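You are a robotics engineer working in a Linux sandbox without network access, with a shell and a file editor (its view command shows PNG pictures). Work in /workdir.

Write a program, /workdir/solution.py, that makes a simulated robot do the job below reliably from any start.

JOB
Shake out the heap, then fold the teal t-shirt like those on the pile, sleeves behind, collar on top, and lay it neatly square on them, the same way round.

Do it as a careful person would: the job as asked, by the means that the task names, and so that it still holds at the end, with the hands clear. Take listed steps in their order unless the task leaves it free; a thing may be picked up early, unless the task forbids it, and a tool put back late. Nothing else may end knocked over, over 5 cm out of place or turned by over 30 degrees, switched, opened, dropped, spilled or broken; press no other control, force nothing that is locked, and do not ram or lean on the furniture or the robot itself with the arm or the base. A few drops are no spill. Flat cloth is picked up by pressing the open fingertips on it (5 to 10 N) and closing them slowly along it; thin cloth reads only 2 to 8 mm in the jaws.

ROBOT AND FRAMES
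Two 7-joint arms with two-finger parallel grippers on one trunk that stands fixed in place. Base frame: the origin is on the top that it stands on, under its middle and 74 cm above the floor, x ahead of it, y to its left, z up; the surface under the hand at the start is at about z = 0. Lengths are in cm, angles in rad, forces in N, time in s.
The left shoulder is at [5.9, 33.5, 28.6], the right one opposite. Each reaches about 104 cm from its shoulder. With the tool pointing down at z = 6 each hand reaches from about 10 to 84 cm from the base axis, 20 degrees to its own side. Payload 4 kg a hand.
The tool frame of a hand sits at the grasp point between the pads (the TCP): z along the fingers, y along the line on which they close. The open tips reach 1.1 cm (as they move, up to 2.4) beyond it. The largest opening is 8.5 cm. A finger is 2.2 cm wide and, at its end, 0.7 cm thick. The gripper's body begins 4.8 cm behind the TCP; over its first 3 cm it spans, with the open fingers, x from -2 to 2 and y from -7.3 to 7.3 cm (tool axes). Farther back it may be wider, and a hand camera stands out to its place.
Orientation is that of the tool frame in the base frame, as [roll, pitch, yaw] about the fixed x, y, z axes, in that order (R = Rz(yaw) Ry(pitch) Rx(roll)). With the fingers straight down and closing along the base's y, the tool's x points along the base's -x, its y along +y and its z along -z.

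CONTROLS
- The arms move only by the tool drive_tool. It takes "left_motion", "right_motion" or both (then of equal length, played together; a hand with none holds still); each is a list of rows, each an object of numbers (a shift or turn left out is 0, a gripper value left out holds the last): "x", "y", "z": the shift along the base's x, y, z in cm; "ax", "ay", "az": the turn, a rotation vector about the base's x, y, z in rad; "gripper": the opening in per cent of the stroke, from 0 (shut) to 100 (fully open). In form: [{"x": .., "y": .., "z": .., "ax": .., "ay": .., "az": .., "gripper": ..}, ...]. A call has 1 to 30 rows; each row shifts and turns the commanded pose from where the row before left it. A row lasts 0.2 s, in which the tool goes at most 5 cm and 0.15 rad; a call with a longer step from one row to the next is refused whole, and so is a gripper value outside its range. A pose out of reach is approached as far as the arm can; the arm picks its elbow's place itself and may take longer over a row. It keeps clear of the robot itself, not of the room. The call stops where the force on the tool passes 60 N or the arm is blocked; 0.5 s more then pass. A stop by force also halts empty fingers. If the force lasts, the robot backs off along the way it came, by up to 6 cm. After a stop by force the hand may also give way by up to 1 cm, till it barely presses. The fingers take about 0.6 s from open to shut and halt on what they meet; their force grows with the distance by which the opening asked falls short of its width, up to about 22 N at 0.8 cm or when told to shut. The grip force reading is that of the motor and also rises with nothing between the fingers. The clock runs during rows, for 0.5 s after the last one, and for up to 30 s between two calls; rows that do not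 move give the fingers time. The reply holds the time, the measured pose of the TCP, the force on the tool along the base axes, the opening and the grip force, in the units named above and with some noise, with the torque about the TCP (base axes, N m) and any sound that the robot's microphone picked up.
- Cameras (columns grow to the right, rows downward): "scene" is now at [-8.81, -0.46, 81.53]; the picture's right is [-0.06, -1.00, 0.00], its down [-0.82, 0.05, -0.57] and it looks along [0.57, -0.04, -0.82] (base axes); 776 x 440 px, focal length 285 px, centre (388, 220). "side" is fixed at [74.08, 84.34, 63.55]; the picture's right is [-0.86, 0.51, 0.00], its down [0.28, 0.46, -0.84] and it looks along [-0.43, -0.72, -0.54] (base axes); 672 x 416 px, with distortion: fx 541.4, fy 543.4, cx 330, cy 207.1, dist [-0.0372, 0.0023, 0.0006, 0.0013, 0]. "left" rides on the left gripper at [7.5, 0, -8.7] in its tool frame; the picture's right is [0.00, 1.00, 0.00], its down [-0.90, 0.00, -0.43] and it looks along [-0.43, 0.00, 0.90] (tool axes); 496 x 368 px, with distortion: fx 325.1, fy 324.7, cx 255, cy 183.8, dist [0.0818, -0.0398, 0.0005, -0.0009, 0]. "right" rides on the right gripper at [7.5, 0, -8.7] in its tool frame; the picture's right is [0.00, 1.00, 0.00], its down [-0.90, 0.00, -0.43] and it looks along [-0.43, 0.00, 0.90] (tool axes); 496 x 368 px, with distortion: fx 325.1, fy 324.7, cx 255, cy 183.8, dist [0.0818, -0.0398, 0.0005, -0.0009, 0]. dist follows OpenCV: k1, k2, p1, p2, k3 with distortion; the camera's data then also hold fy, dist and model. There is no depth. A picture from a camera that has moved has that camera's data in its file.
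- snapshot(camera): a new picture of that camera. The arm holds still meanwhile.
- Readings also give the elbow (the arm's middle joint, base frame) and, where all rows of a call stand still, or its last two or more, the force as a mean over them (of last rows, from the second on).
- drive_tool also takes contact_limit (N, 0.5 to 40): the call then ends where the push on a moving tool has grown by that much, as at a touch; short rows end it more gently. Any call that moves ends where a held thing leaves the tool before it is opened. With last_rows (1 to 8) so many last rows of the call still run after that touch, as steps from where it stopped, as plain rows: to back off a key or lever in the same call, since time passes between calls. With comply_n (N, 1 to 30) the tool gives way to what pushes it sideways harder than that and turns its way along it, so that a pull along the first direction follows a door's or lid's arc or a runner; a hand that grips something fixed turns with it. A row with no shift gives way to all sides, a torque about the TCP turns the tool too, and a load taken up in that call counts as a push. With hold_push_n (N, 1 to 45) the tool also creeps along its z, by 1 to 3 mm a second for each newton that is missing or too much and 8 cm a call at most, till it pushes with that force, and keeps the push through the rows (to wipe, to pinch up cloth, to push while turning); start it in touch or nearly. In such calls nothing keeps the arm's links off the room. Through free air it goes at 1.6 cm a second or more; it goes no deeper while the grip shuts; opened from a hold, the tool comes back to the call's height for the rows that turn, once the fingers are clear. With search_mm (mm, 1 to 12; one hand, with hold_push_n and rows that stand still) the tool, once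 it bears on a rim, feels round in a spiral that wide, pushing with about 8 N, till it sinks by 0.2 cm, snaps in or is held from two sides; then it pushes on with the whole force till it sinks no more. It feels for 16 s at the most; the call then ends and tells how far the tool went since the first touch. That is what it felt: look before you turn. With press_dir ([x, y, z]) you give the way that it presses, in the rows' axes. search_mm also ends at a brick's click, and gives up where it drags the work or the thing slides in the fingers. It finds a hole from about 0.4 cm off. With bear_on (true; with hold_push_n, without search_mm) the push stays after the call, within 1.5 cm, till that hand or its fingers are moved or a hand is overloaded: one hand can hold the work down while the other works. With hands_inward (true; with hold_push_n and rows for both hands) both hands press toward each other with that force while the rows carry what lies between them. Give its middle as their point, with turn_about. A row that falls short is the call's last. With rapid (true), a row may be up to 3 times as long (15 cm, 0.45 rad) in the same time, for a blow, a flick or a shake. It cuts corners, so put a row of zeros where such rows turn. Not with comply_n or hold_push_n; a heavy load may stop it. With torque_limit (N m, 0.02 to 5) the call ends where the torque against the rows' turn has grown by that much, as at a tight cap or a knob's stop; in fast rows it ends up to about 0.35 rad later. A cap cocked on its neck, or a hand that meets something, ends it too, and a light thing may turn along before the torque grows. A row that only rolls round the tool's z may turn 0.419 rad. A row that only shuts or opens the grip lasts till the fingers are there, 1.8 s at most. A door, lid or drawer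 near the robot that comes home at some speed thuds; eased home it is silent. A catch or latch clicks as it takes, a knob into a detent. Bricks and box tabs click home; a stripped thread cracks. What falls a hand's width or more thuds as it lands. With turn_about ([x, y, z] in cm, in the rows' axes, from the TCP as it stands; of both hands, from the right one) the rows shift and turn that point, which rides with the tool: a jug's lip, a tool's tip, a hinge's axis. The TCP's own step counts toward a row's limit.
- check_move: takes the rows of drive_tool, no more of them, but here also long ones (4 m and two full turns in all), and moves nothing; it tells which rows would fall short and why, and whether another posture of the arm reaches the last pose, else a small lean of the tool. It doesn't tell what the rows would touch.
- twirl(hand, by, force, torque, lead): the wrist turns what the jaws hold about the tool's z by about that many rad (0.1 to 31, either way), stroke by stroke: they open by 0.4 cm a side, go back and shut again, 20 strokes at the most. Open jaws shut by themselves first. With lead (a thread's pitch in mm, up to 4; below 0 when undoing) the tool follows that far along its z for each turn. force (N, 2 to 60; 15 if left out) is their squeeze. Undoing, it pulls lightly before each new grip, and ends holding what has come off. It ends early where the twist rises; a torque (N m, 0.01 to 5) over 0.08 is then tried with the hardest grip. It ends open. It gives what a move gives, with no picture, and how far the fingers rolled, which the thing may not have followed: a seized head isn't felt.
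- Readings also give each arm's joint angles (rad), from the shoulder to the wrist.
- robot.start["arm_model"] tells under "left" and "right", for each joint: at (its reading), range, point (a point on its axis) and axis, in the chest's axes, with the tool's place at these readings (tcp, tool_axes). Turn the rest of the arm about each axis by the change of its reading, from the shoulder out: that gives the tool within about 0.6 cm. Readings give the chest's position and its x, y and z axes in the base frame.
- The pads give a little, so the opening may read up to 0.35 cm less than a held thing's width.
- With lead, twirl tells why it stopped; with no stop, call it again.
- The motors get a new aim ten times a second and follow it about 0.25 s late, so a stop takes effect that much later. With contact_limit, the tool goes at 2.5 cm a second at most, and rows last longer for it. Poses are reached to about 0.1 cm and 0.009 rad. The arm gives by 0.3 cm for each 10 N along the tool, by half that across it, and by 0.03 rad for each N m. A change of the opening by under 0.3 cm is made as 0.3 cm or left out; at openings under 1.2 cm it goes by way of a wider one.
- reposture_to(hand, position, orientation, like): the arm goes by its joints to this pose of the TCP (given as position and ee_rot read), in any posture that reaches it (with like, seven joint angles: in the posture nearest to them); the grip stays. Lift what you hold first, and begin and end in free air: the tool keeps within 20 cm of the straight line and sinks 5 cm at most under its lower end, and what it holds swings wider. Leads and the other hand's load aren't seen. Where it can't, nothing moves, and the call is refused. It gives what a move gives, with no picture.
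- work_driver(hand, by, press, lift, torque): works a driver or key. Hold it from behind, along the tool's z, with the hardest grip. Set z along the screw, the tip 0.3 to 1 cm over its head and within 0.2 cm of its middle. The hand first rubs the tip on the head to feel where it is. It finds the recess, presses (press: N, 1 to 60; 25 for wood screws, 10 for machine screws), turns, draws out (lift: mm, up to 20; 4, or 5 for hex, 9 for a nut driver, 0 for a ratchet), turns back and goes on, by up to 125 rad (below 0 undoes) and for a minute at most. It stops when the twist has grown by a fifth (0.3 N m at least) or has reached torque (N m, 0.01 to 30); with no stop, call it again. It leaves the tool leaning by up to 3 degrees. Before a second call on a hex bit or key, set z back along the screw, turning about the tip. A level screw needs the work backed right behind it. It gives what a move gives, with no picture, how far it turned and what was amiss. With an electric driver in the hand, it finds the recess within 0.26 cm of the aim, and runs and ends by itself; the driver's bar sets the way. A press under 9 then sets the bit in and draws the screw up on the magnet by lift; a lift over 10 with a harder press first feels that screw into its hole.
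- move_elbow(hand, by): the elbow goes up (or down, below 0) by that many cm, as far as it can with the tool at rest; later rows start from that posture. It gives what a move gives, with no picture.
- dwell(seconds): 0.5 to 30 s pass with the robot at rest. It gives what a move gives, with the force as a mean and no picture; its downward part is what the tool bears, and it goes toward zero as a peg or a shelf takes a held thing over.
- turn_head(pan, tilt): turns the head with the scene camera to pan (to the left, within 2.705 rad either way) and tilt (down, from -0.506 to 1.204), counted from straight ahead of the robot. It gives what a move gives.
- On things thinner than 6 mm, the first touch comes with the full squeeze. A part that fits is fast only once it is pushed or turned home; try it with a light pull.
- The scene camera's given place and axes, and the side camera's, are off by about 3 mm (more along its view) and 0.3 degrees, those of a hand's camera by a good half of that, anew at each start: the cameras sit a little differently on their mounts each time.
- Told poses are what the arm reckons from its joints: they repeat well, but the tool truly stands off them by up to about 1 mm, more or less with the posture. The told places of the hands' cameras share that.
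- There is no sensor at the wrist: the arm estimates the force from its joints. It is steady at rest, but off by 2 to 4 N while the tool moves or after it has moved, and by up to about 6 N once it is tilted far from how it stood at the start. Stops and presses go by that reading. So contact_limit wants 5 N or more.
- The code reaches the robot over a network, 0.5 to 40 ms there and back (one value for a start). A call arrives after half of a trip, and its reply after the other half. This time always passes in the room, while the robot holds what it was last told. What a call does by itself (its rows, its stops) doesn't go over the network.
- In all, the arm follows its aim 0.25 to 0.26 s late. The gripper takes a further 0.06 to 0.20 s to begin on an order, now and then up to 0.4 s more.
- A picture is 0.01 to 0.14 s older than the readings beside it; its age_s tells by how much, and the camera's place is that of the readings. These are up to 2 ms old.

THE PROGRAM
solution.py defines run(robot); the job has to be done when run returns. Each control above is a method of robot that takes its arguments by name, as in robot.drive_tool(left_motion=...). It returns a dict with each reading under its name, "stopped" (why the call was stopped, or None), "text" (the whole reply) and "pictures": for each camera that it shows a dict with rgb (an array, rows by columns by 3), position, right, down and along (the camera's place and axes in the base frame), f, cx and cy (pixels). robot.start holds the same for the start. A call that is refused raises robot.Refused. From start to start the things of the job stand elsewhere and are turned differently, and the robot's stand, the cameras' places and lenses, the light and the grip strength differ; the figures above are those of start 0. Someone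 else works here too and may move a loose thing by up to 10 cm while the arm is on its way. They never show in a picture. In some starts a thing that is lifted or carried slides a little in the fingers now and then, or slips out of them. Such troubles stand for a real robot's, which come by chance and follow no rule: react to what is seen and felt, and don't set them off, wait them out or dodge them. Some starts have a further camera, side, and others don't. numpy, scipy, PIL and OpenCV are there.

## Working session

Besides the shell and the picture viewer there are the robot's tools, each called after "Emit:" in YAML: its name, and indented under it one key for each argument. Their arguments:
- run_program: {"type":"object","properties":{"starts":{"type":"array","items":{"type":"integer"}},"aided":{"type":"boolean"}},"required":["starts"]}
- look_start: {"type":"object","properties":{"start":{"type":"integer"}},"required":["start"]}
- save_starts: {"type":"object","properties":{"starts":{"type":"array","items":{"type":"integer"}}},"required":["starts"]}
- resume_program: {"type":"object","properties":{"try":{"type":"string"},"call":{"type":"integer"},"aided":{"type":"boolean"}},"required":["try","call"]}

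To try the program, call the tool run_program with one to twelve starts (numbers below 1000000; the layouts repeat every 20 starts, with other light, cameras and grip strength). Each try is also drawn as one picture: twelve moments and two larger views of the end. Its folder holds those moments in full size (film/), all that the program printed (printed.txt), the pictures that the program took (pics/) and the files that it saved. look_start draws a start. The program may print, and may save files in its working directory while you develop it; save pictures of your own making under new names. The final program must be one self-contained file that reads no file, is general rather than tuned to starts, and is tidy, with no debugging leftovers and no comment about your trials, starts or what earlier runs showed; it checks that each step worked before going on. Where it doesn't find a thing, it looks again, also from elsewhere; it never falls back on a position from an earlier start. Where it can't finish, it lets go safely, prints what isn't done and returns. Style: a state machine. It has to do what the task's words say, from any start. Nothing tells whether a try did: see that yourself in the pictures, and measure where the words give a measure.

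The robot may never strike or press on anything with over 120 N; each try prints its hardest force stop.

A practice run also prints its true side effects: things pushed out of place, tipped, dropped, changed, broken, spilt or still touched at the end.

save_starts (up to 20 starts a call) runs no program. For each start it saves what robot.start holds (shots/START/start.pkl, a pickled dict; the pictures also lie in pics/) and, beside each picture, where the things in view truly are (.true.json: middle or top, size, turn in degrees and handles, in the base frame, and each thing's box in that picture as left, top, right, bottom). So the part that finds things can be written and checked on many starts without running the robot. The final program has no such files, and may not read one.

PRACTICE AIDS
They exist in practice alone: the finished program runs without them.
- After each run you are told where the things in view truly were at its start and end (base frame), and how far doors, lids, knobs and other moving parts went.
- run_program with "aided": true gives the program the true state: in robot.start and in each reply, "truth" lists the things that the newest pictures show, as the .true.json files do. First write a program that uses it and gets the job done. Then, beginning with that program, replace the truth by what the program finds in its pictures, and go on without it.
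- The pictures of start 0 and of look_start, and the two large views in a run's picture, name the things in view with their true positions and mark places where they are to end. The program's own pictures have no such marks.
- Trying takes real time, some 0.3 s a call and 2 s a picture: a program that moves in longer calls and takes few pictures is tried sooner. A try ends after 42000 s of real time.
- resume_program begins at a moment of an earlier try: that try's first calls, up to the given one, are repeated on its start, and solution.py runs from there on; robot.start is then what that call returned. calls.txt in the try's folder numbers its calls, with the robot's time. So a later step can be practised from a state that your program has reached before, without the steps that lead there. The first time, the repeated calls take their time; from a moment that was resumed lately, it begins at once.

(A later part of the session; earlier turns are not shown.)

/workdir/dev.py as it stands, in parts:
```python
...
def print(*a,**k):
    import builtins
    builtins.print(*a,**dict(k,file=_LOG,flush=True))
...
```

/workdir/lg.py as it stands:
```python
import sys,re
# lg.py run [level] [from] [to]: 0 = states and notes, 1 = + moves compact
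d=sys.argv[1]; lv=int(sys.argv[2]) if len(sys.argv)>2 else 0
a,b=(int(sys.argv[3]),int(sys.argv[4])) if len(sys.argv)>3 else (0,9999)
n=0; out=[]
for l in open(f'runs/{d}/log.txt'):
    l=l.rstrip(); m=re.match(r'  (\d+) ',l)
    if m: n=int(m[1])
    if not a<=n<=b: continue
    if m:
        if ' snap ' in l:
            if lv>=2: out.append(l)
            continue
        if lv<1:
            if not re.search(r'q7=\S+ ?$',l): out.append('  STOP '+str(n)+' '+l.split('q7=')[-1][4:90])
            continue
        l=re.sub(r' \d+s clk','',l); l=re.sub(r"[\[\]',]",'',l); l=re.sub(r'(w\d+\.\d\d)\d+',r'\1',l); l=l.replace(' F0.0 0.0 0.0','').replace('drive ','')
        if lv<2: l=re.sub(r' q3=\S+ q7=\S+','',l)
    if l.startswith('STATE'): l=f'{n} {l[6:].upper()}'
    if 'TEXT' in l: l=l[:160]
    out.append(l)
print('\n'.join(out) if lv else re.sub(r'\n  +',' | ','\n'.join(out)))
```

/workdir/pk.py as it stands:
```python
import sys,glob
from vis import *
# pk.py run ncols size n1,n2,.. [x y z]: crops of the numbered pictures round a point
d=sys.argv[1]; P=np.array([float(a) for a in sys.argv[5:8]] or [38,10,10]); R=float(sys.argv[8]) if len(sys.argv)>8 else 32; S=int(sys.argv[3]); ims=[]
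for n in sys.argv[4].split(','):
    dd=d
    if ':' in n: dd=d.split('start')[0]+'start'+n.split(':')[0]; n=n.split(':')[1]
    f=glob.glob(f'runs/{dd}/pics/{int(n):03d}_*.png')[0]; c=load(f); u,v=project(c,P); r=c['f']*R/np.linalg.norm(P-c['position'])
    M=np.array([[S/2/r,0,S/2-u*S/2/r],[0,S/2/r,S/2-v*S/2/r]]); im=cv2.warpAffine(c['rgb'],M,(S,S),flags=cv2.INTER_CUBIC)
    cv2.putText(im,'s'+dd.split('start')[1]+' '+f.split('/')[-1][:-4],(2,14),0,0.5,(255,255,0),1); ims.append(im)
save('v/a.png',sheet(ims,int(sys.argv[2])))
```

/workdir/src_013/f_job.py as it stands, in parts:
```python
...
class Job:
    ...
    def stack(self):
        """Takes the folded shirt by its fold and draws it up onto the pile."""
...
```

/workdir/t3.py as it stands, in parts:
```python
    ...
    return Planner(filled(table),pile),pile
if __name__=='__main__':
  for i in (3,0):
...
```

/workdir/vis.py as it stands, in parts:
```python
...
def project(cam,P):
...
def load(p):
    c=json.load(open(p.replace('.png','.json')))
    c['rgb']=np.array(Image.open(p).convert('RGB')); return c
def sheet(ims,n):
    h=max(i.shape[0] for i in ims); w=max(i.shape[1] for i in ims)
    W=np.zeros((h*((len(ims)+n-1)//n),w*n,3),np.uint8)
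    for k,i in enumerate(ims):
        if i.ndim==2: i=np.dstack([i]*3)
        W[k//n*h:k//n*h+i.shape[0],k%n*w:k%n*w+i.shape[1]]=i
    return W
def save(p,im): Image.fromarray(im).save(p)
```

View /workdir/v/a.png

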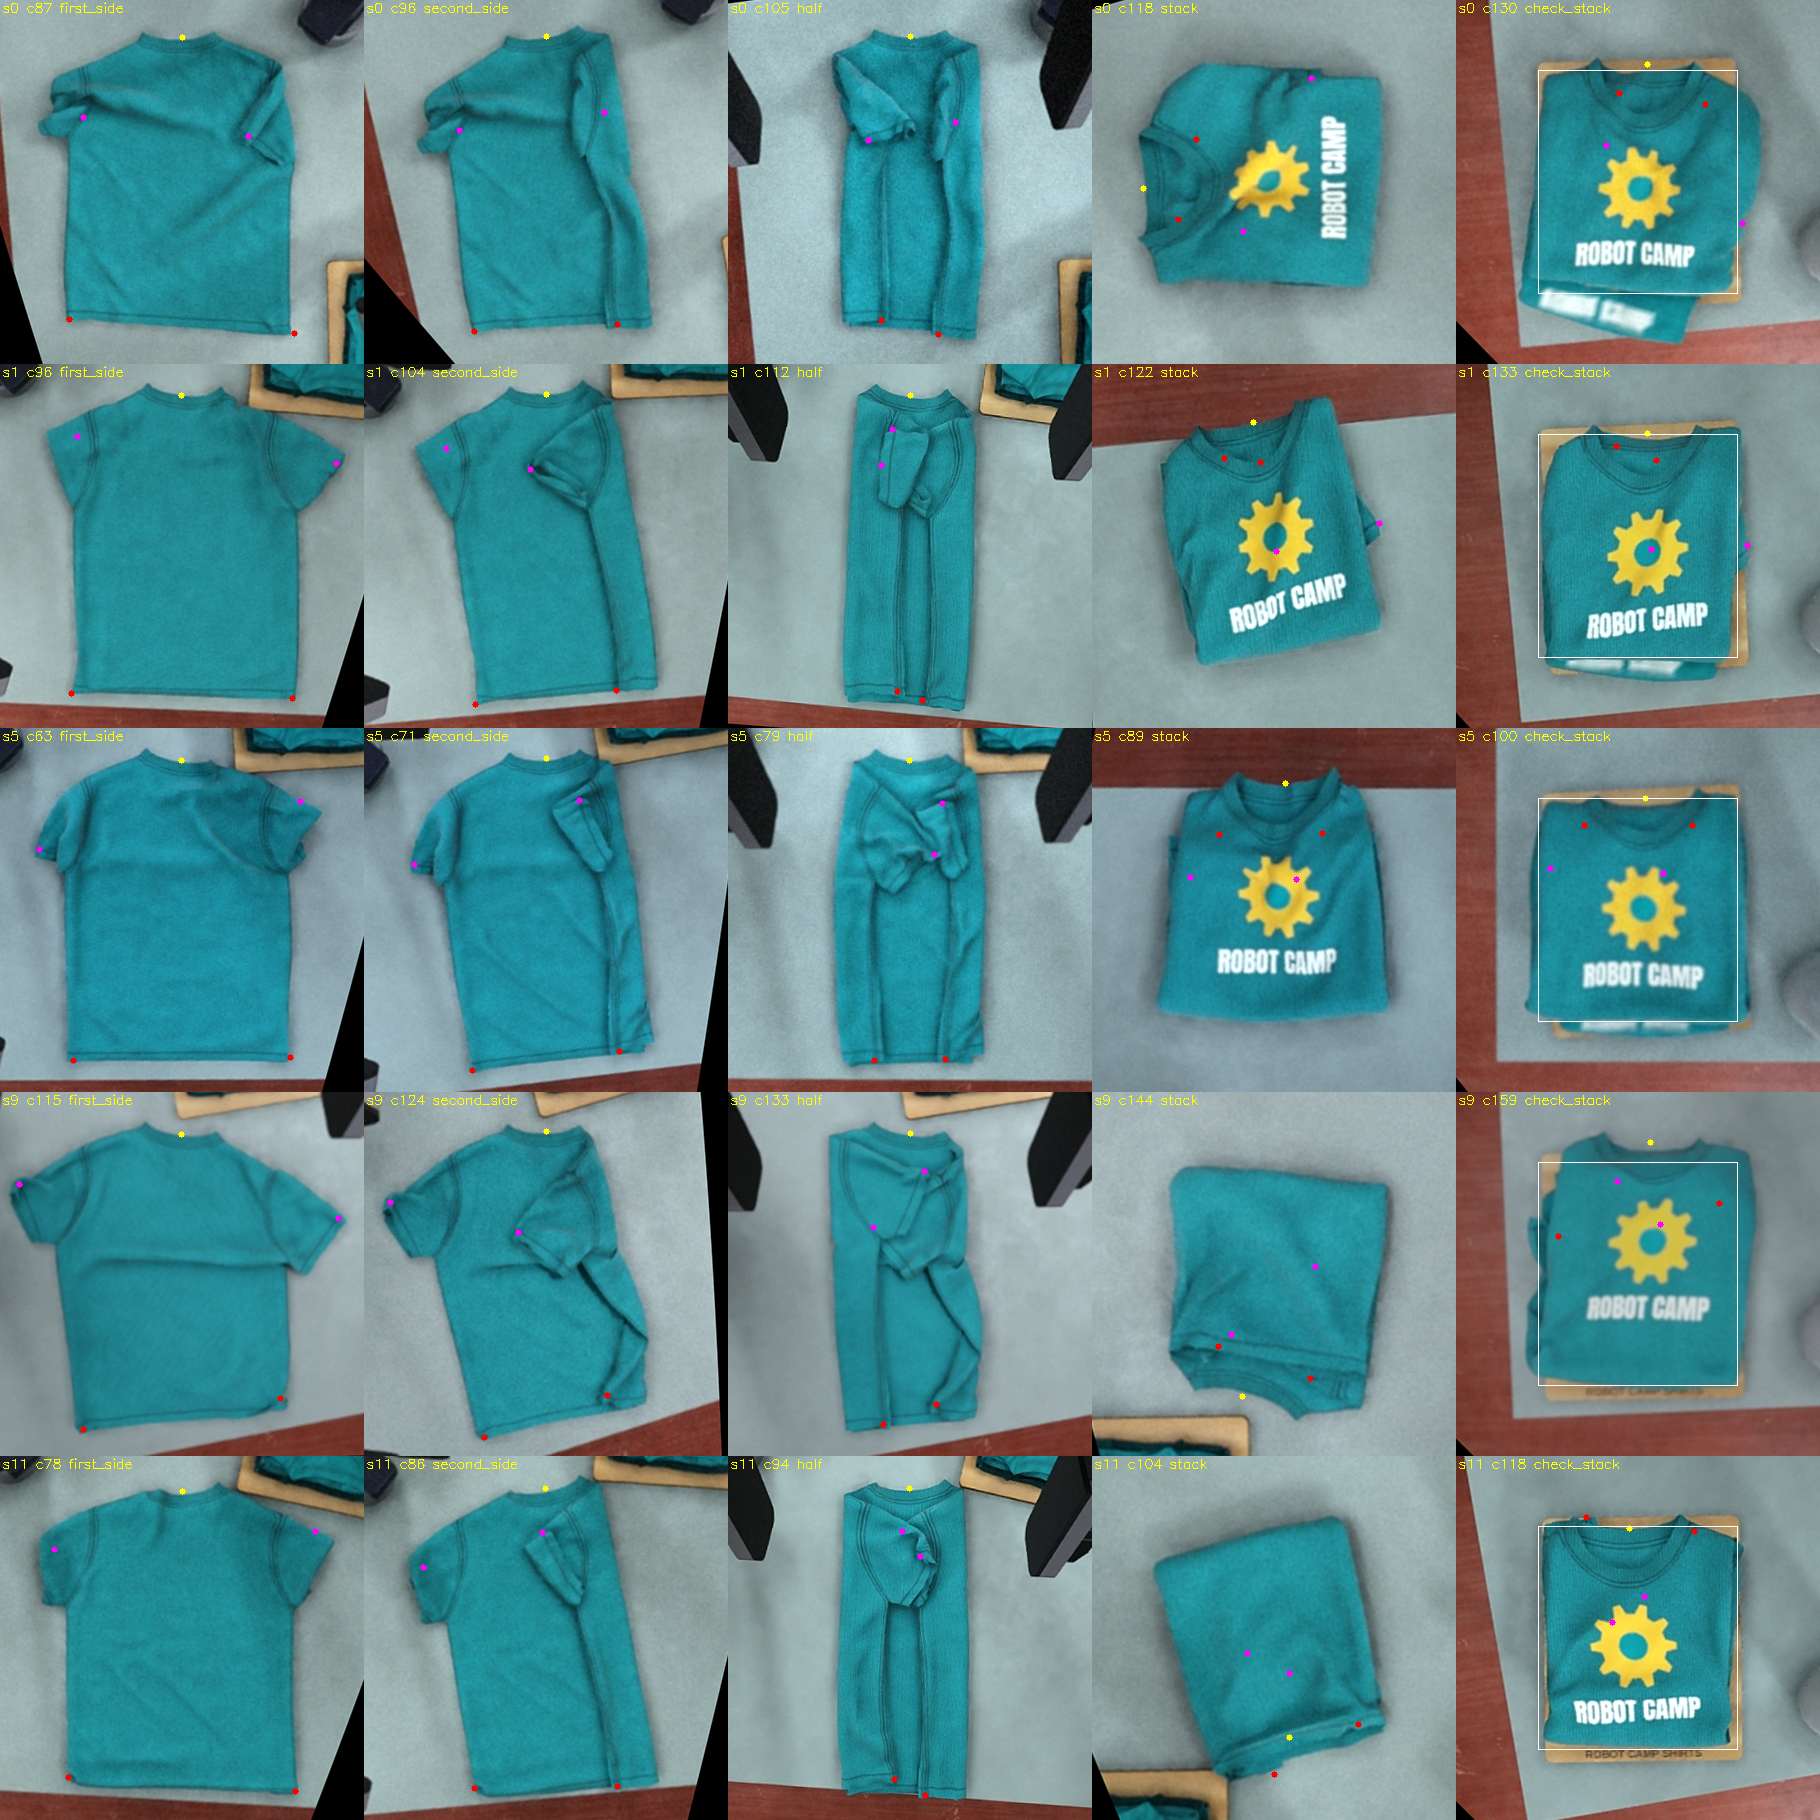

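View /workdir/runs/013_start11/film.png

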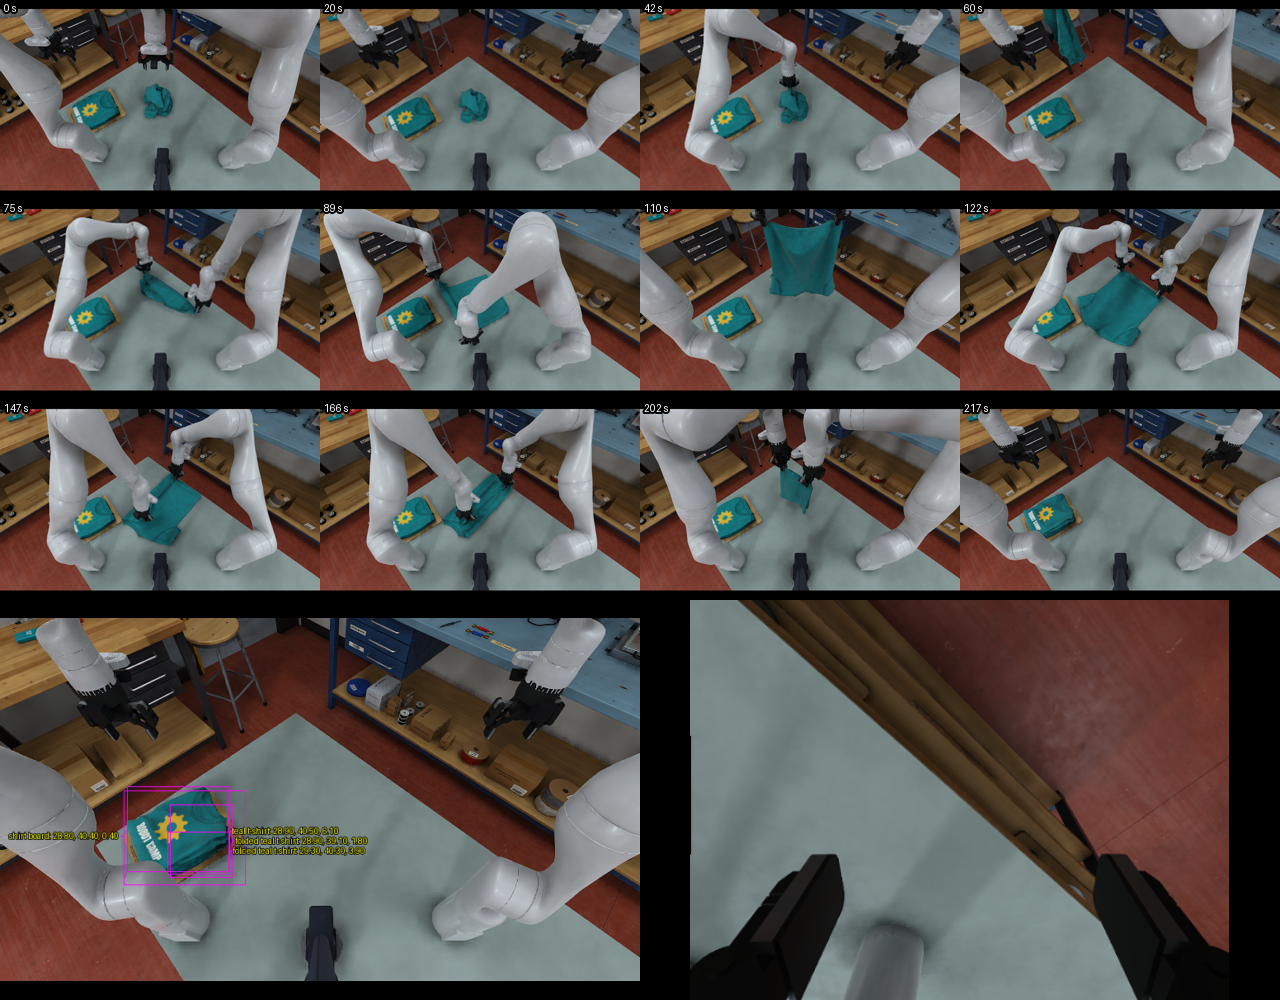

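```bash
cd /workdir; python3 - <<'E'
import pickle,glob
for i in (11,):
    f=sorted(glob.glob(f'runs/013_start{i}/snap_*'))[-1]; a=pickle.load(open(f,'rb')); print(a['T']); 
    for t in a.get('truth',[]): print({k:v for k,v in t.items()})
E
python3 lg.py 013_start11 1 76 130 | sed -E 's/sides .*frame/ /; s/fits \[[^]]*\]//g' | cut -c1-170
```

```text
{'name': 'teal t-shirt', 'centre': [28.9, 40.5, 6.1], 'corners': [[31.3, 54.5, 6.2], [15.3, 43.7, 7.1], [26.9, 25.5, 5.6], [44.3, 36.1, 5.5]], 'top_z': 8.0, 'own_corners': [[41.1, 33.1, 5.9], [31.1, 27.8, 5.8], [32.6, 40.5, 6.0], [31.4, 36.4, 6.1]], 'lies_open': 0.27, 'neck': [36.8, 31.5, 5.6]}
{'name': 'teal t-shirt', 'centre': [28.9, 40.5, 6.1], 'corners': [[31.3, 54.5, 6.2], [15.3, 43.7, 7.1], [26.9, 25.5, 5.6], [44.3, 36.1, 5.5]], 'top_z': 8.0, 'own_corners': [[41.1, 33.1, 5.9], [31.1, 27.8, 5.8], [32.6, 40.5, 6.0], [31.4, 36.4, 6.1]], 'lies_open': 0.27, 'neck': [36.8, 31.5, 5.6]}
{'name': 'folded teal t-shirt', 'centre': [29.3, 40.3, 3.9], 'size': [21.5, 24.4, 2.1], 'yaw': -143.0, 'tilt': 0, 'foot_top_z': [2.9, 4.9]}
{'name': 'folded teal t-shirt', 'centre': [28.9, 39.1, 1.8], 'size': [21.5, 24.4, 2.1], 'yaw': -145.0, 'tilt': 0, 'foot_top_z': [0.6, 3.0]}
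{'name': 'shirt board', 'centre': [28.8, 40.4, 0.4], 'size': [23.0, 28.5, 0.8], 'yaw': -144.0, 'tilt': 0, 'foot_top_z': [0.0, 0.8]}
  shirt area 1695 long 55.8
   [39.3, 0.6] 138.2
   [38.8, 0.0] 142.7
  flat? True w 35.1 hem 1.2 [45.2, 45.6, 46.8, 45.8] cr 0.1 m [5.7, 6.6, 0.5, 1.3, 10.8]
76 FOLD_FIRST_SIDE
  77 131.8 7 rapid l42.0 44.2 30.5 w8.48 F-0.6 -1.2 -1.1 r29.0 -6.2 59.0 w8.52 F1.6 -0.9 -4.9
  shirt area 1679 long 55.6
    [39.2, 0.4] 139.1
  ease 6.7
  79 136.1 12 rapid l43.6 26.9 3.2 w3.52 F-0.6 -1.9 0.4 r67.4 -1.7 3.2 w3.56 F2.9 -1.5 -1.8
  80 144.0 7 hold_p press_ l43.6 26.8 2.8 w0.33 F-0.4 -3.0 6.9 r67.6 -1.7 2.6 w0.23 F1.1 -2.6 7.0
  81 146.9 12  l28.2 9.1 3.6 w0.33 F-0.3 -0.5 1.5 r59.6 -10.5 3.3 w0.23 F1.3 -0.3 -0.3
  84 149.3 7  l24.6 5.0 10.1 w3.2 F-0.3 0.0 0.1 r56.0 -14.7 9.9 w3.24 F3.2 -0.8 -1.0
84 FOLD_SECOND_SIDE
  85 152.1 7 rapid l42.0 44.0 30.3 w8.52 F-1.2 0.6 -1.3 r26.9 -9.0 58.6 w8.52 F1.7 0.1 -1.2
  shirt area 1328 long 51.8
    [39.2, 0.4] 139.1
  ease 6.2
  87 155.9 12 rapid l16.3 -6.4 3.0 w3.56 F0.2 -0.6 0.9 r44.9 -25.0 2.7 w3.6 F1.9 -0.4 -0.9
  88 163.6 7 hold_p press_ l16.4 -6.4 2.8 w0.81 F-0.4 1.0 6.9 r45.0 -25.0 2.6 w0.36 F4.8 0.1 6.4
  89 165.7 8  l28.5 7.7 3.7 w0.36 F-0.8 -1.8 5.2 r52.4 -16.3 3.6 w0.36 F3.0 -2.4 -0.4
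  92 168.5 7  l32.0 11.9 10.1 w3.28 F-1.3 -0.5 -1.8 r56.0 -12.2 10.1 w3.24 F1.1 -0.8 -1.6
92 FOLD_HALF
  93 171.5 6 rapid l36.5 3.2 46.8 w8.52 F-2.6 0.5 0.4 r41.9 -44.0 30.2 w8.52 F1.1 0.2 -1.2
  shirt area 930 long 50.5
    [39.5, 0.7] 138.5
  ease 0.7
  95 175.7 11 rapid l63.6 -9.4 3.0 w3.52 F0.0 -1.3 -1.3 r52.0 -21.6 2.9 w3.56 F3.6 -1.3 -0.9
  96 179.2 7 hold_p press_ l63.7 -9.5 2.8 w0.33 F-2.3 0.7 7.0 r52.1 -21.6 2.8 w0.33 F0.1 -1.5 6.9
  97 183.5 19  l29.0 21.4 3.8 w0.29 F-1.4 -0.4 0.8 r18.2 8.2 3.8 w0.33 F3.0 -0.6 0.7
  100 185.5 5  l26.7 23.4 10.1 w3.28 F-0.5 -0.1 -1.1 r15.9 10.2 10.3 w3.24 F2.1 -1.5 -0.5
100 STACK
  101 188.8 8 rapid l41.9 44.1 30.0 w8.52 F-0.5 0.8 0.0 r41.9 -44.0 30.1 w8.52 F3.0 -0.7 0.4
  103 191.6 7 rapid l41.9 44.1 30.0 w8.52 F-0.5 0.8 0.0 r25.6 -2.6 46.6 w8.52 F1.8 -2.4 -2.0
  shirt area 480 long 29.5
    [39.7, 1.0] 138.0
  ease 1.4
  105 195.5 10 rapid l44.3 7.3 3.3 w5.32 F-0.3 0.3 1.0 r34.0 -4.4 3.4 w5.32 F2.3 -0.2 -1.4
  106 199.0 7 hold_p press_ l44.4 7.3 3.3 w0.92 F0.3 0.8 7.6 r34.0 -4.2 3.2 w0.85 F0.6 0.1 7.0
  107 201.7 10  l43.4 8.1 29.2 w0.85 F-1.4 0.2 -0.2 r33.2 -3.8 29.3 w0.75 F1.9 1.1 -2.6
  110 204.4 11  l42.3 35.3 24.5 w0.85 F-0.9 -1.3 0.3 r29.9 26.1 24.5 w0.72 F2.9 -1.1 -0.7
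  113 207.0 10  l31.3 51.2 8.9 w0.88 F0.6 -3.4 3.0 r19.5 41.1 8.7 w0.75 F4.2 -2.8 2.0
  116 209.5 5  l29.5 53.7 15.8 w3.41 F-1.2 -1.2 -0.2 r17.7 43.5 15.4 w3.45 F2.9 1.4 -1.8
116 CHECK_STACK
  117 213.6 12 rapid l28.5 34.5 46.7 w8.52 F-0.2 -1.3 -0.2 r42.1 -44.1 30.2 w8.52 F2.9 -0.3 -1.0
  119 217.3 6 rapid l42.0 44.0 30.2 w8.52 F-0.8 0.0 0.1 r42.0 -44.2 30.2 w8.52 F3.2 -0.7 -1.0
END survey inspect shake let_go inspect shake let_go inspect shake inspect stretch inspect smooth inspect fold_first_side fold_second_side fold_half stack check_stack
```

```bash
cd /workdir && python3 lg.py 013_start3 2 54 76 | sed -E 's/fits \[[^]]*\]//g' | cut -c1-210; ls runs/013_start3/pics | sed -n '25,45p' | tr '\n' ' '; ls runs/013_start3/film; python3 lg.py 013_start4 2 66 76 | sed -E 's/fits \[[^]]*\]//g' | cut -c1-210
```

```text
  54 snap scene [[68.3, 1.8, 0.2], [45.4, -22.4, 1.3], [13.9, -6.0, 2.0], [50.1, 28.7, 0.1]] neck [35.7, 9.2, 0.2] open 0.75 top 3.3
  shirt area 1314 long 54.8
   [40.9, 3.9] 136.3
   [38.6, 5.5] 137.8
54 SMOOTH
  hang ease 5.0
  55 98.4 13 rapid l65.9 1.1 3.3 w3.73 F0.6 -1.1 -0.6 q3=-0.0 q7=1.8 r46.0 -20.8 3.2 w3.8 F1.5 -0.1 0.7 q3=0.2 q7=0.8
  56 106.8 7 hold_p press_ l66.0 1.0 2.6 w0.29 F-0.7 -0.3 7.8 q3=-0.0 q7=1.8 r46.1 -20.7 2.6 w0.2 F0.5 2.3 7.1 q3=0.2 q7=0.8
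  57 109.1 9 rapid l43.4 13.2 51.9 w0.29 F1.2 0.3 -0.6 q3=0.1 q7=1.1 r43.4 -13.3 52.1 w0.2 F2.7 0.4 -2.1 q3=0.2 q7=1.1
  60 112.0 11 contac l43.4 18.0 52.0 w0.29 F0.5 -4.0 0.4 q3=0.1 q7=1.2 r43.4 -18.0 52.2 w0.2 F0.6 3.6 -1.4 q3=0.2 q7=1.2
  61 113.8 3  l43.4 16.9 52.0 w0.29 F-0.9 -0.3 -0.6 q3=0.1 q7=1.2 r43.4 -17.0 52.2 w0.2 F0.1 0.6 -1.3 q3=0.2 q7=1.2
  64 snap scene [[44.7, 18.0, 49.9], [43.7, -18.0, 50.7], [45.9, -20.3, 11.9], [43.7, 19.6, 11.0]] neck [43.1, 1.4, 4.1] open 0.12 top 51.2
  first l side 1 -1.2
  first l side -1 -4.8
  lay -1.2 [41.0, 1.0] 135.0
  65 116.9 11  l32.1 32.9 50.0 w0.29 F1.0 -0.7 1.1 q3=0.2 q7=2.3 r8.9 8.9 50.2 w0.2 F2.4 -0.8 -1.7 q3=-0.2 q7=-0.8
  68 120.7 16  l67.0 -1.7 3.0 w0.29 F0.5 -0.4 -0.2 q3=0.1 q7=1.9 r43.7 -25.4 3.2 w0.2 F2.2 2.9 -0.8 q3=0.1 q7=0.7
  71 122.9 5  l69.0 -3.6 10.1 w3.89 F0.2 0.1 1.6 q3=0.1 q7=1.9 r45.8 -27.6 10.3 w3.89 F2.5 -0.2 0.1 q3=0.1 q7=0.7
71 INSPECT
  72 126.5 9 rapid l41.8 44.0 30.0 w8.51 F0.2 0.2 -0.5 q3=0.8 q7=0.5 r41.9 -44.1 30.2 w8.48 F0.5 1.2 0.4 q3=0.3 q7=0.4
  73 snap left [[31.5, -46.3, -73.8], [57.1, -57.9, -73.5], [26.8, -76.6, -73.7], [44.0, -63.0, -73.9]] neck [40.7, -78.8, -73.8] open 0.34 top -68.1
  emblem off [-0.1, -0.7]
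  74 snap scene [[31.5, -46.3, -73.8], [57.1, -57.9, -73.5], [26.8, -76.6, -73.7], [44.0, -63.0, -73.9]] neck [40.7, -78.8, -73.8] open 0.34 top -68.1
inspect: the shirt is not in view
74 LET_GO
74 INSPECT
  75 128.4 2 rapid l41.9 44.0 30.5 w8.51 F1.3 0.2 0.1 q3=0.8 q7=0.5 r42.0 -44.0 30.4 w8.48 F-0.4 0.1 1.1 q3=0.3 q7=0.4
  76 snap left [[31.5, -46.3, -73.8], [57.1, -57.9, -73.5], [26.8, -76.6, -73.7], [44.0, -63.0, -73.9]] neck [40.7, -78.8, -73.8] open 0.34 top -68.1
  emblem off [-0.2, -0.8]
023_scene.json 023_scene.png 026_left.json 026_left.png 027_scene.json 027_scene.png 033_side.json 033_side.png 034_scene.json 034_scene.png 036_side.json 036_side.png 037_scene.json 037_scene.png 040_left.json 040_left.png 041_scene.json 041_scene.png 046_side.json 046_side.png 047_scene.json 00_0s.png
01_38s.png
02_58s.png
03_94s.png
04_117s.png
05_132s.png
06_139s.png
07_146s.png
08_152s.png
09_156s.png
10_160s.png
11_162s.png
  66 126.6 11  l9.9 -7.6 50.3 w0.32 F-2.5 2.6 -2.4 q3=-0.8 q7=-0.9 r31.6 -30.2 50.5 w0.24 F-0.9 0.9 0.0 q3=2.6 q7=-0.4
  69 131.1 16  l44.6 26.7 3.4 w0.32 F-2.6 0.6 -0.7 q3=-0.3 q7=0.2 r66.5 4.2 3.5 w0.24 F-1.7 -0.6 0.4 q3=1.0 q7=-1.0
  72 133.4 5  l46.7 28.8 10.4 w3.8 F-1.3 1.0 -1.8 q3=-0.5 q7=0.4 r68.2 6.3 10.5 w3.84 F-0.9 0.1 -0.7 q3=1.0 q7=-1.0
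72 INSPECT
  73 136.8 8 rapid l42.1 44.1 30.4 w8.53 F0.2 1.0 -2.0 q3=-0.3 q7=0.2 r42.1 -44.1 30.5 w8.48 F-1.4 0.2 0.7 q3=1.1 q7=0.6
  74 snap left [[55.5, 28.6, 0.4], [76.3, 4.8, 0.2], [52.1, -20.5, 0.5], [29.0, 9.6, 0.1]] neck [30.8, -12.4, 0.2] open 0.86 top 3.6
  75 snap scene [[55.5, 28.6, 0.4], [76.3, 4.8, 0.2], [52.1, -20.5, 0.5], [29.0, 9.6, 0.1]] neck [30.8, -12.4, 0.2] open 0.86 top 3.6
  shirt area 1560 long 52.8
   [47.6, 2.1] -137.7
   [46.6, 3.7] -142.0
  flat? False w 31.5 hem 1.2 [44.8, 46.0, 46.4, 45.5] cr 3.1 m [8.9, -4.4, -8.3, 1.2, 2.1]
75 SHAKE
  76 142.3 12 rapid l27.5 -7.5 4.0 w4.72 F-1.0 -0.6 -0.8 q3=-0.4 q7=-2.0 r42.0 -44.1 30.5 w4.67 F-1.1 0.0 1.0 q3=1.1 q7=0.6
```

```bash
cd /workdir && cat > t13.py <<'E'
import re,glob,sys,numpy as np
# displacement of the nearest true corner from where each hand let go
for d in sorted(glob.glob('runs/01[03]_start*'),key=lambda d:(d[5:8],int(d.split('start')[1]))):
    st=None; last=None; prev=None; pend=None; out=[]
    for l in open(d+'/log.txt'):
        if l.startswith('STATE'): st=l.split()[1]
        m=re.findall(r'([lr])\[(\S+), (\S+), (\S+)\] w([\d.]+)',l)
        if len(m)==2:
            cur=np.array([[float(x) for x in k[1:]] for k in m])
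            if prev is not None and (prev[:,3]<2).all() and (cur[:,3]>2).all() and st in('smooth','spread','stretch'): pend=(st,prev,l.split()[0])
            prev=cur
        m=re.match(r'  \d+ snap \w+ (\[\[.*\]\]) neck',l)
        if m and pend:
            K=np.array(eval(m[1])); s,p,n=pend; pend=None
            if s=='stretch': continue
            D=[K[np.linalg.norm(K[:,:2]-q[:2],axis=1).argmin(),:2]-q[:2] for q in p]
            out.append(f"{s[:2]}{n}:"+'/'.join(f'{np.linalg.norm(x):.0f}' for x in D))
    print(d[5:],' '.join(out))
E
python3 t13.py; python3 pk.py 013_start3 3 600 66,69,70 52 -12 3 26; ls runs/013_start3/pics | grep -E '06[5-9]|07[0-4]' | grep png
```

```text
010_start1 sp107:2/1 sp127:3/2
010_start2 sp58:2/2 sm78:4/2
010_start3 sp77:9/1 sp97:1/3 sp117:1/3 sp137:2/2
010_start4 sm84:2/1 sm104:3/1 sp124:2/2 sm144:2/2 sm164:1/1
010_start5 sp64:7/2
010_start7 sp58:3/7 sp78:3/2 sm98:2/2 sm118:2/3 sp138:4/3 sm158:1/2
010_start13 sp84:3/1 sm104:2/1 sm124:5/6 sp144:2/2
010_start14 sp58:19/9 sp78:2/0
010_start15 sp65:7/2 sp85:8/2 sm105:2/1 sm125:3/1 sp146:4/3 sp166:8/4 sp186:12/2
010_start16 sp70:2/3 sm128:2/3 sm153:2/2
010_start17 sp65:2/4 sm85:1/2 sm105:1/2 sp125:1/2 sp157:4/3
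010_start18 sp91:1/2 sp111:1/3 sp131:1/2 sp151:3/3
013_start0 sp75:9/12
013_start1 sp71:2/2 sm91:1/2
013_start2 sm74:1/1 sp135:1/1
013_start3 sm71:57/24
013_start4 sm72:11/10 sp130:5/1
013_start5 sm58:0/1
013_start7 sm94:1/3 sp115:2/0
013_start8 
013_start9 sm88:2/2 sp110:3/2
013_start10 sm59:5/5 sm79:3/4 sm99:2/3 sp119:2/7
013_start11 sm73:2/2
013_start12 sp71:1/5 sm91:1/1
067_side.png
068_scene.png
071_side.png
072_scene.png
073_scene.pngTraceback (most recent call last):
  File "/workdir/pk.py", line 8, in <module>
    f=glob.glob(f'runs/{dd}/pics/{int(n):03d}_*.png')[0]; c=load(f); u,v=project(c,P); r=c['f']*R/np.linalg.norm(P-c['position'])
      ~~~~~~~~~~~~~~~~~~~~~~~~~~~~~~~~~~~~~~~~~~~~~~~^^^
IndexError: list index out of range
```

```bash
cd /workdir && ls runs/013_start3/pics | grep png | tr '\n' ' ' | cut -c1-700; echo; cat runs/013_start3/calls.txt | sed -n '64,76p' | cut -c1-200; cat runs/013_start3/printed.txt | head -5 | cut -c1-300; python3 - <<'E'
from vis import *
import glob
ims=[]
for n in (71,72):
    f=glob.glob(f'runs/013_start3/pics/{n:03d}_*.png')[0]; c=load(f); P=np.array([50,-10,2.]); u,v=project(c,P); r=c['f']*32/np.linalg.norm(P-c['position']); S=700
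    M=np.array([[S/2/r,0,S/2-u*S/2/r],[0,S/2/r,S/2-v*S/2/r]]); ims.append(cv2.warpAffine(c['rgb'],M,(S,S),flags=cv2.INTER_CUBIC))
save('v/a.png',sheet(ims,2))
E
```

```text
000_left.png 000_right.png 000_scene.png 000_side.png 005_scene.png 007_right.png 009_right.png 012_left.png 013_scene.png 019_side.png 020_scene.png 022_side.png 023_scene.png 026_left.png 027_scene.png 033_side.png 034_scene.png 036_side.png 037_scene.png 040_left.png 041_scene.png 046_side.png 047_scene.png 050_side.png 051_scene.png 053_side.png 054_scene.png 056_side.png 057_scene.png 061_left.png 062_scene.png 067_side.png 068_scene.png 071_side.png 072_scene.png 073_scene.png 075_side.png 076_scene.png 078_side.png 079_scene.png 082_left.png 083_scene.png 085_left.png 086_scene.png 088_left.png 089_scene.png 091_left.png 092_scene.png 094_left.png 095_scene.png 097_left.png 098_scene.

64 114.0 s snapshot
65 116.9 s drive_tool
66 116.9 s snapshot
67 117.0 s snapshot
68 120.7 s drive_tool
69 120.7 s snapshot
70 120.8 s snapshot
71 122.9 s drive_tool
72 126.5 s drive_tool
73 126.5 s snapshot
74 126.6 s snapshot
75 128.4 s drive_tool
76 128.4 s snapshot
```

```bash
cd /workdir && cat > pk.py <<'E'
import sys,glob
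from vis import *
# pk.py run ncols size call1,start:call2,.. [x y z R]: crops of the snapshots (by call number) round a point
def pic(dd,n):
    calls=[int(l.split()[0]) for l in open(f'runs/{dd}/calls.txt') if 'snapshot' in l]
    fs=sorted(f for f in glob.glob(f'runs/{dd}/pics/*.png') if '/000_' not in f)
    return fs[calls.index(n)]
if __name__=='__main__':
  d=sys.argv[1]; P=np.array([float(a) for a in sys.argv[5:8]] or [38,10,10]); R=float(sys.argv[8]) if len(sys.argv)>8 else 32; S=int(sys.argv[3]); ims=[]
  for n in sys.argv[4].split(','):
    dd=d
    if ':' in n: dd=d.split('start')[0]+'start'+n.split(':')[0]; n=n.split(':')[1]
    f=pic(dd,int(n)); c=load(f); u,v=project(c,P); r=c['f']*R/np.linalg.norm(P-c['position'])
    M=np.array([[S/2/r,0,S/2-u*S/2/r],[0,S/2/r,S/2-v*S/2/r]]); im=cv2.warpAffine(c['rgb'],M,(S,S),flags=cv2.INTER_CUBIC)
    cv2.putText(im,'s'+dd.split('start')[1]+' c'+n,(2,14),0,0.5,(255,255,0),1); ims.append(im)
  save('v/a.png',sheet(ims,int(sys.argv[2])))
E
python3 pk.py 013_start3 3 560 69,70,74 50 -10 2 34
```

```text
(no output)
```

View /workdir/v/a.png

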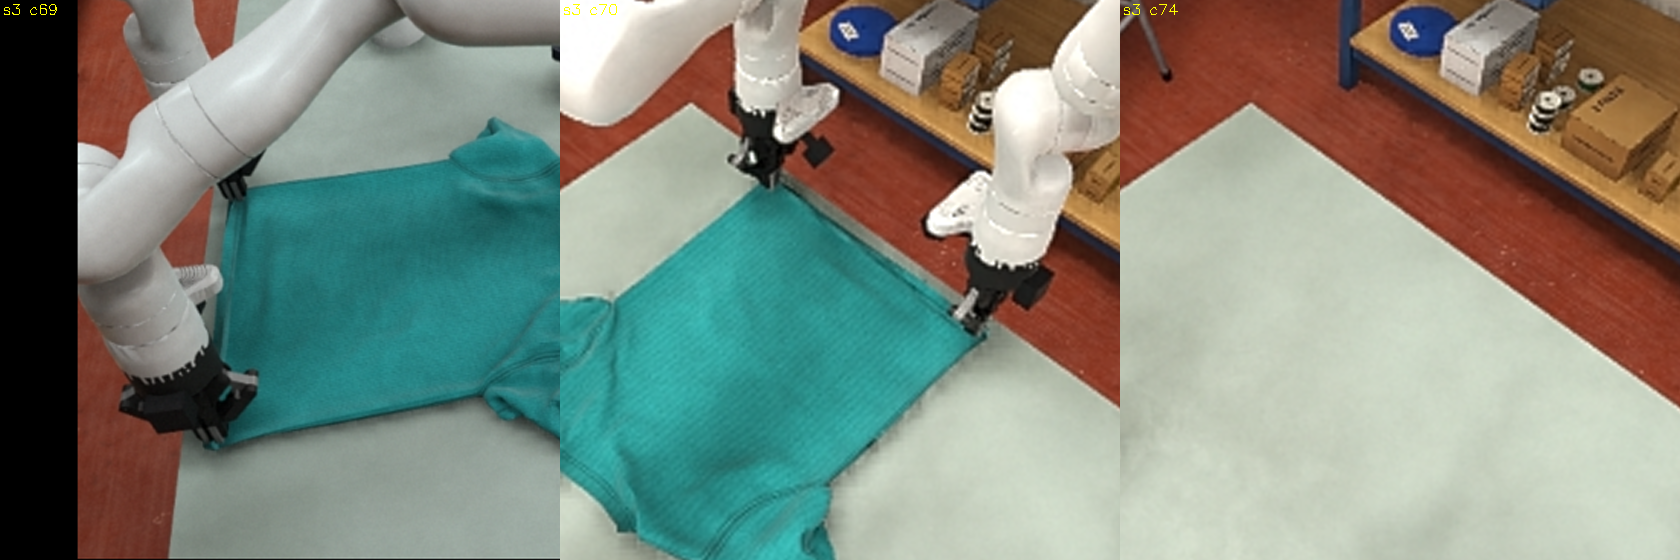

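```bash
cd /workdir && cat > rl.py <<'E'
import sys,re,glob
from vis import *
from pk import pic
# rl.py ncols run:call ... : scene picture just before the release at that call, and the next scene picture, laid flat
ims=[]
for a in sys.argv[2:]:
    dd,n=a.split(':'); n=int(n); dd=dd.replace('s','_start')
    calls=[int(l.split()[0]) for l in open(f'runs/{dd}/calls.txt') if 'snapshot' in l]
    sc=[k for k in calls if 'scene' in pic(dd,k)]
    for k in (max(k for k in sc if k<n),min(k for k in sc if k>n)):
        c=load(pic(dd,k)); X,Y=np.meshgrid(np.arange(82,2,-.25),np.arange(42,-38,-.25),indexing='ij'); u,v=project(c,np.stack([X,Y,0*X+.5],-1))
        im=cv2.remap(c['rgb'],u.astype(np.float32),v.astype(np.float32),cv2.INTER_CUBIC); im=np.clip(im*1.25,0,255).astype(np.uint8)
        cv2.putText(im,f'{a} c{k}',(2,12),0,0.45,(255,255,0),1); ims.append(im)
save('v/a.png',sheet(ims,int(sys.argv[1])))
E
python3 lg.py 013_start0 1 104 119 | sed -E 's/sides .*frame/ /; s/fits \[[^]]*\]//g' | cut -c1-150; python3 rl.py 6 013s0:75 013s4:72 013s10:59 013s10:119 013s0:113 010s14:58 010s15:186 010s13:124 013s12:91
```

```text
  104 247.2 6 rapid l42.0 43.9 30.6 w8.53 F-1.3 -0.5 -1.6 r36.6 -0.9 53.0 w8.53 F-1.2 1.4 -1.6
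  shirt area 983 long 49.9
    [34.4, -1.7] 219.8
  ease -0.9
  106 255.2 12 rapid l13.0 -7.2 3.2 w3.59 F0.3 -1.6 1.3 r25.3 -21.5 3.4 w3.56 F-0.2 1.6 0.8
  107 255.9 1 hold_p press_ l13.0 -7.3 3.0 w3.59 F0.4 -1.1 1.3 r25.3 -21.5 3.1 w3.56 F0.5 1.5 0.2
  108 268.4 6  l13.0 -7.3 3.2 w0.19 F-0.9 -1.9 0.1 r25.3 -21.5 3.3 w0.19 F-0.2 0.0 -0.2
  109 272.9 19  l47.9 21.9 3.8 w0.16 F-1.5 -2.4 1.9 r59.7 7.2 3.9 w0.19 F0.2 1.3 -0.8
  112 275.5 7  l52.1 25.5 10.1 w3.27 F-0.9 -1.7 0.3 r63.6 10.5 10.2 w3.27 F-0.4 0.5 -0.6
112 STACK
  113 278.4 8 rapid l42.0 44.0 30.6 w8.53 F-0.6 -2.6 -1.2 r42.0 -44.0 30.6 w8.53 F-0.3 0.6 -0.6
  114 284.8 repos 0 hand positi like orient l42.0 43.9 30.3 w8.53 F0.0 -0.2 0.8 r42.0 -44.0 30.6 w8.53 F-0.4 0.7 -0.7
  115 289.9 repos 0 hand positi like orient l42.0 44.0 30.4 w8.53 F0.0 -0.1 0.8 r42.0 -44.0 30.4 w8.53 F0.1 0.3 -0.7
  117 292.4 5 rapid l34.8 13.4 47.0 w8.53 F-0.4 -0.8 -0.6 r42.0 -44.0 30.4 w8.53 F0.2 0.4 -0.5
  shirt area 536 long 31.1
    [34.3, -1.5] 215.6
  ease -5.8
  119 295.7 13 rapid l32.2 7.2 4.0 w4.29 F-4.5 7.7 6.4 r41.7 -6.1 3.4 w4.24 F5.2 -7.3 -3.8
```

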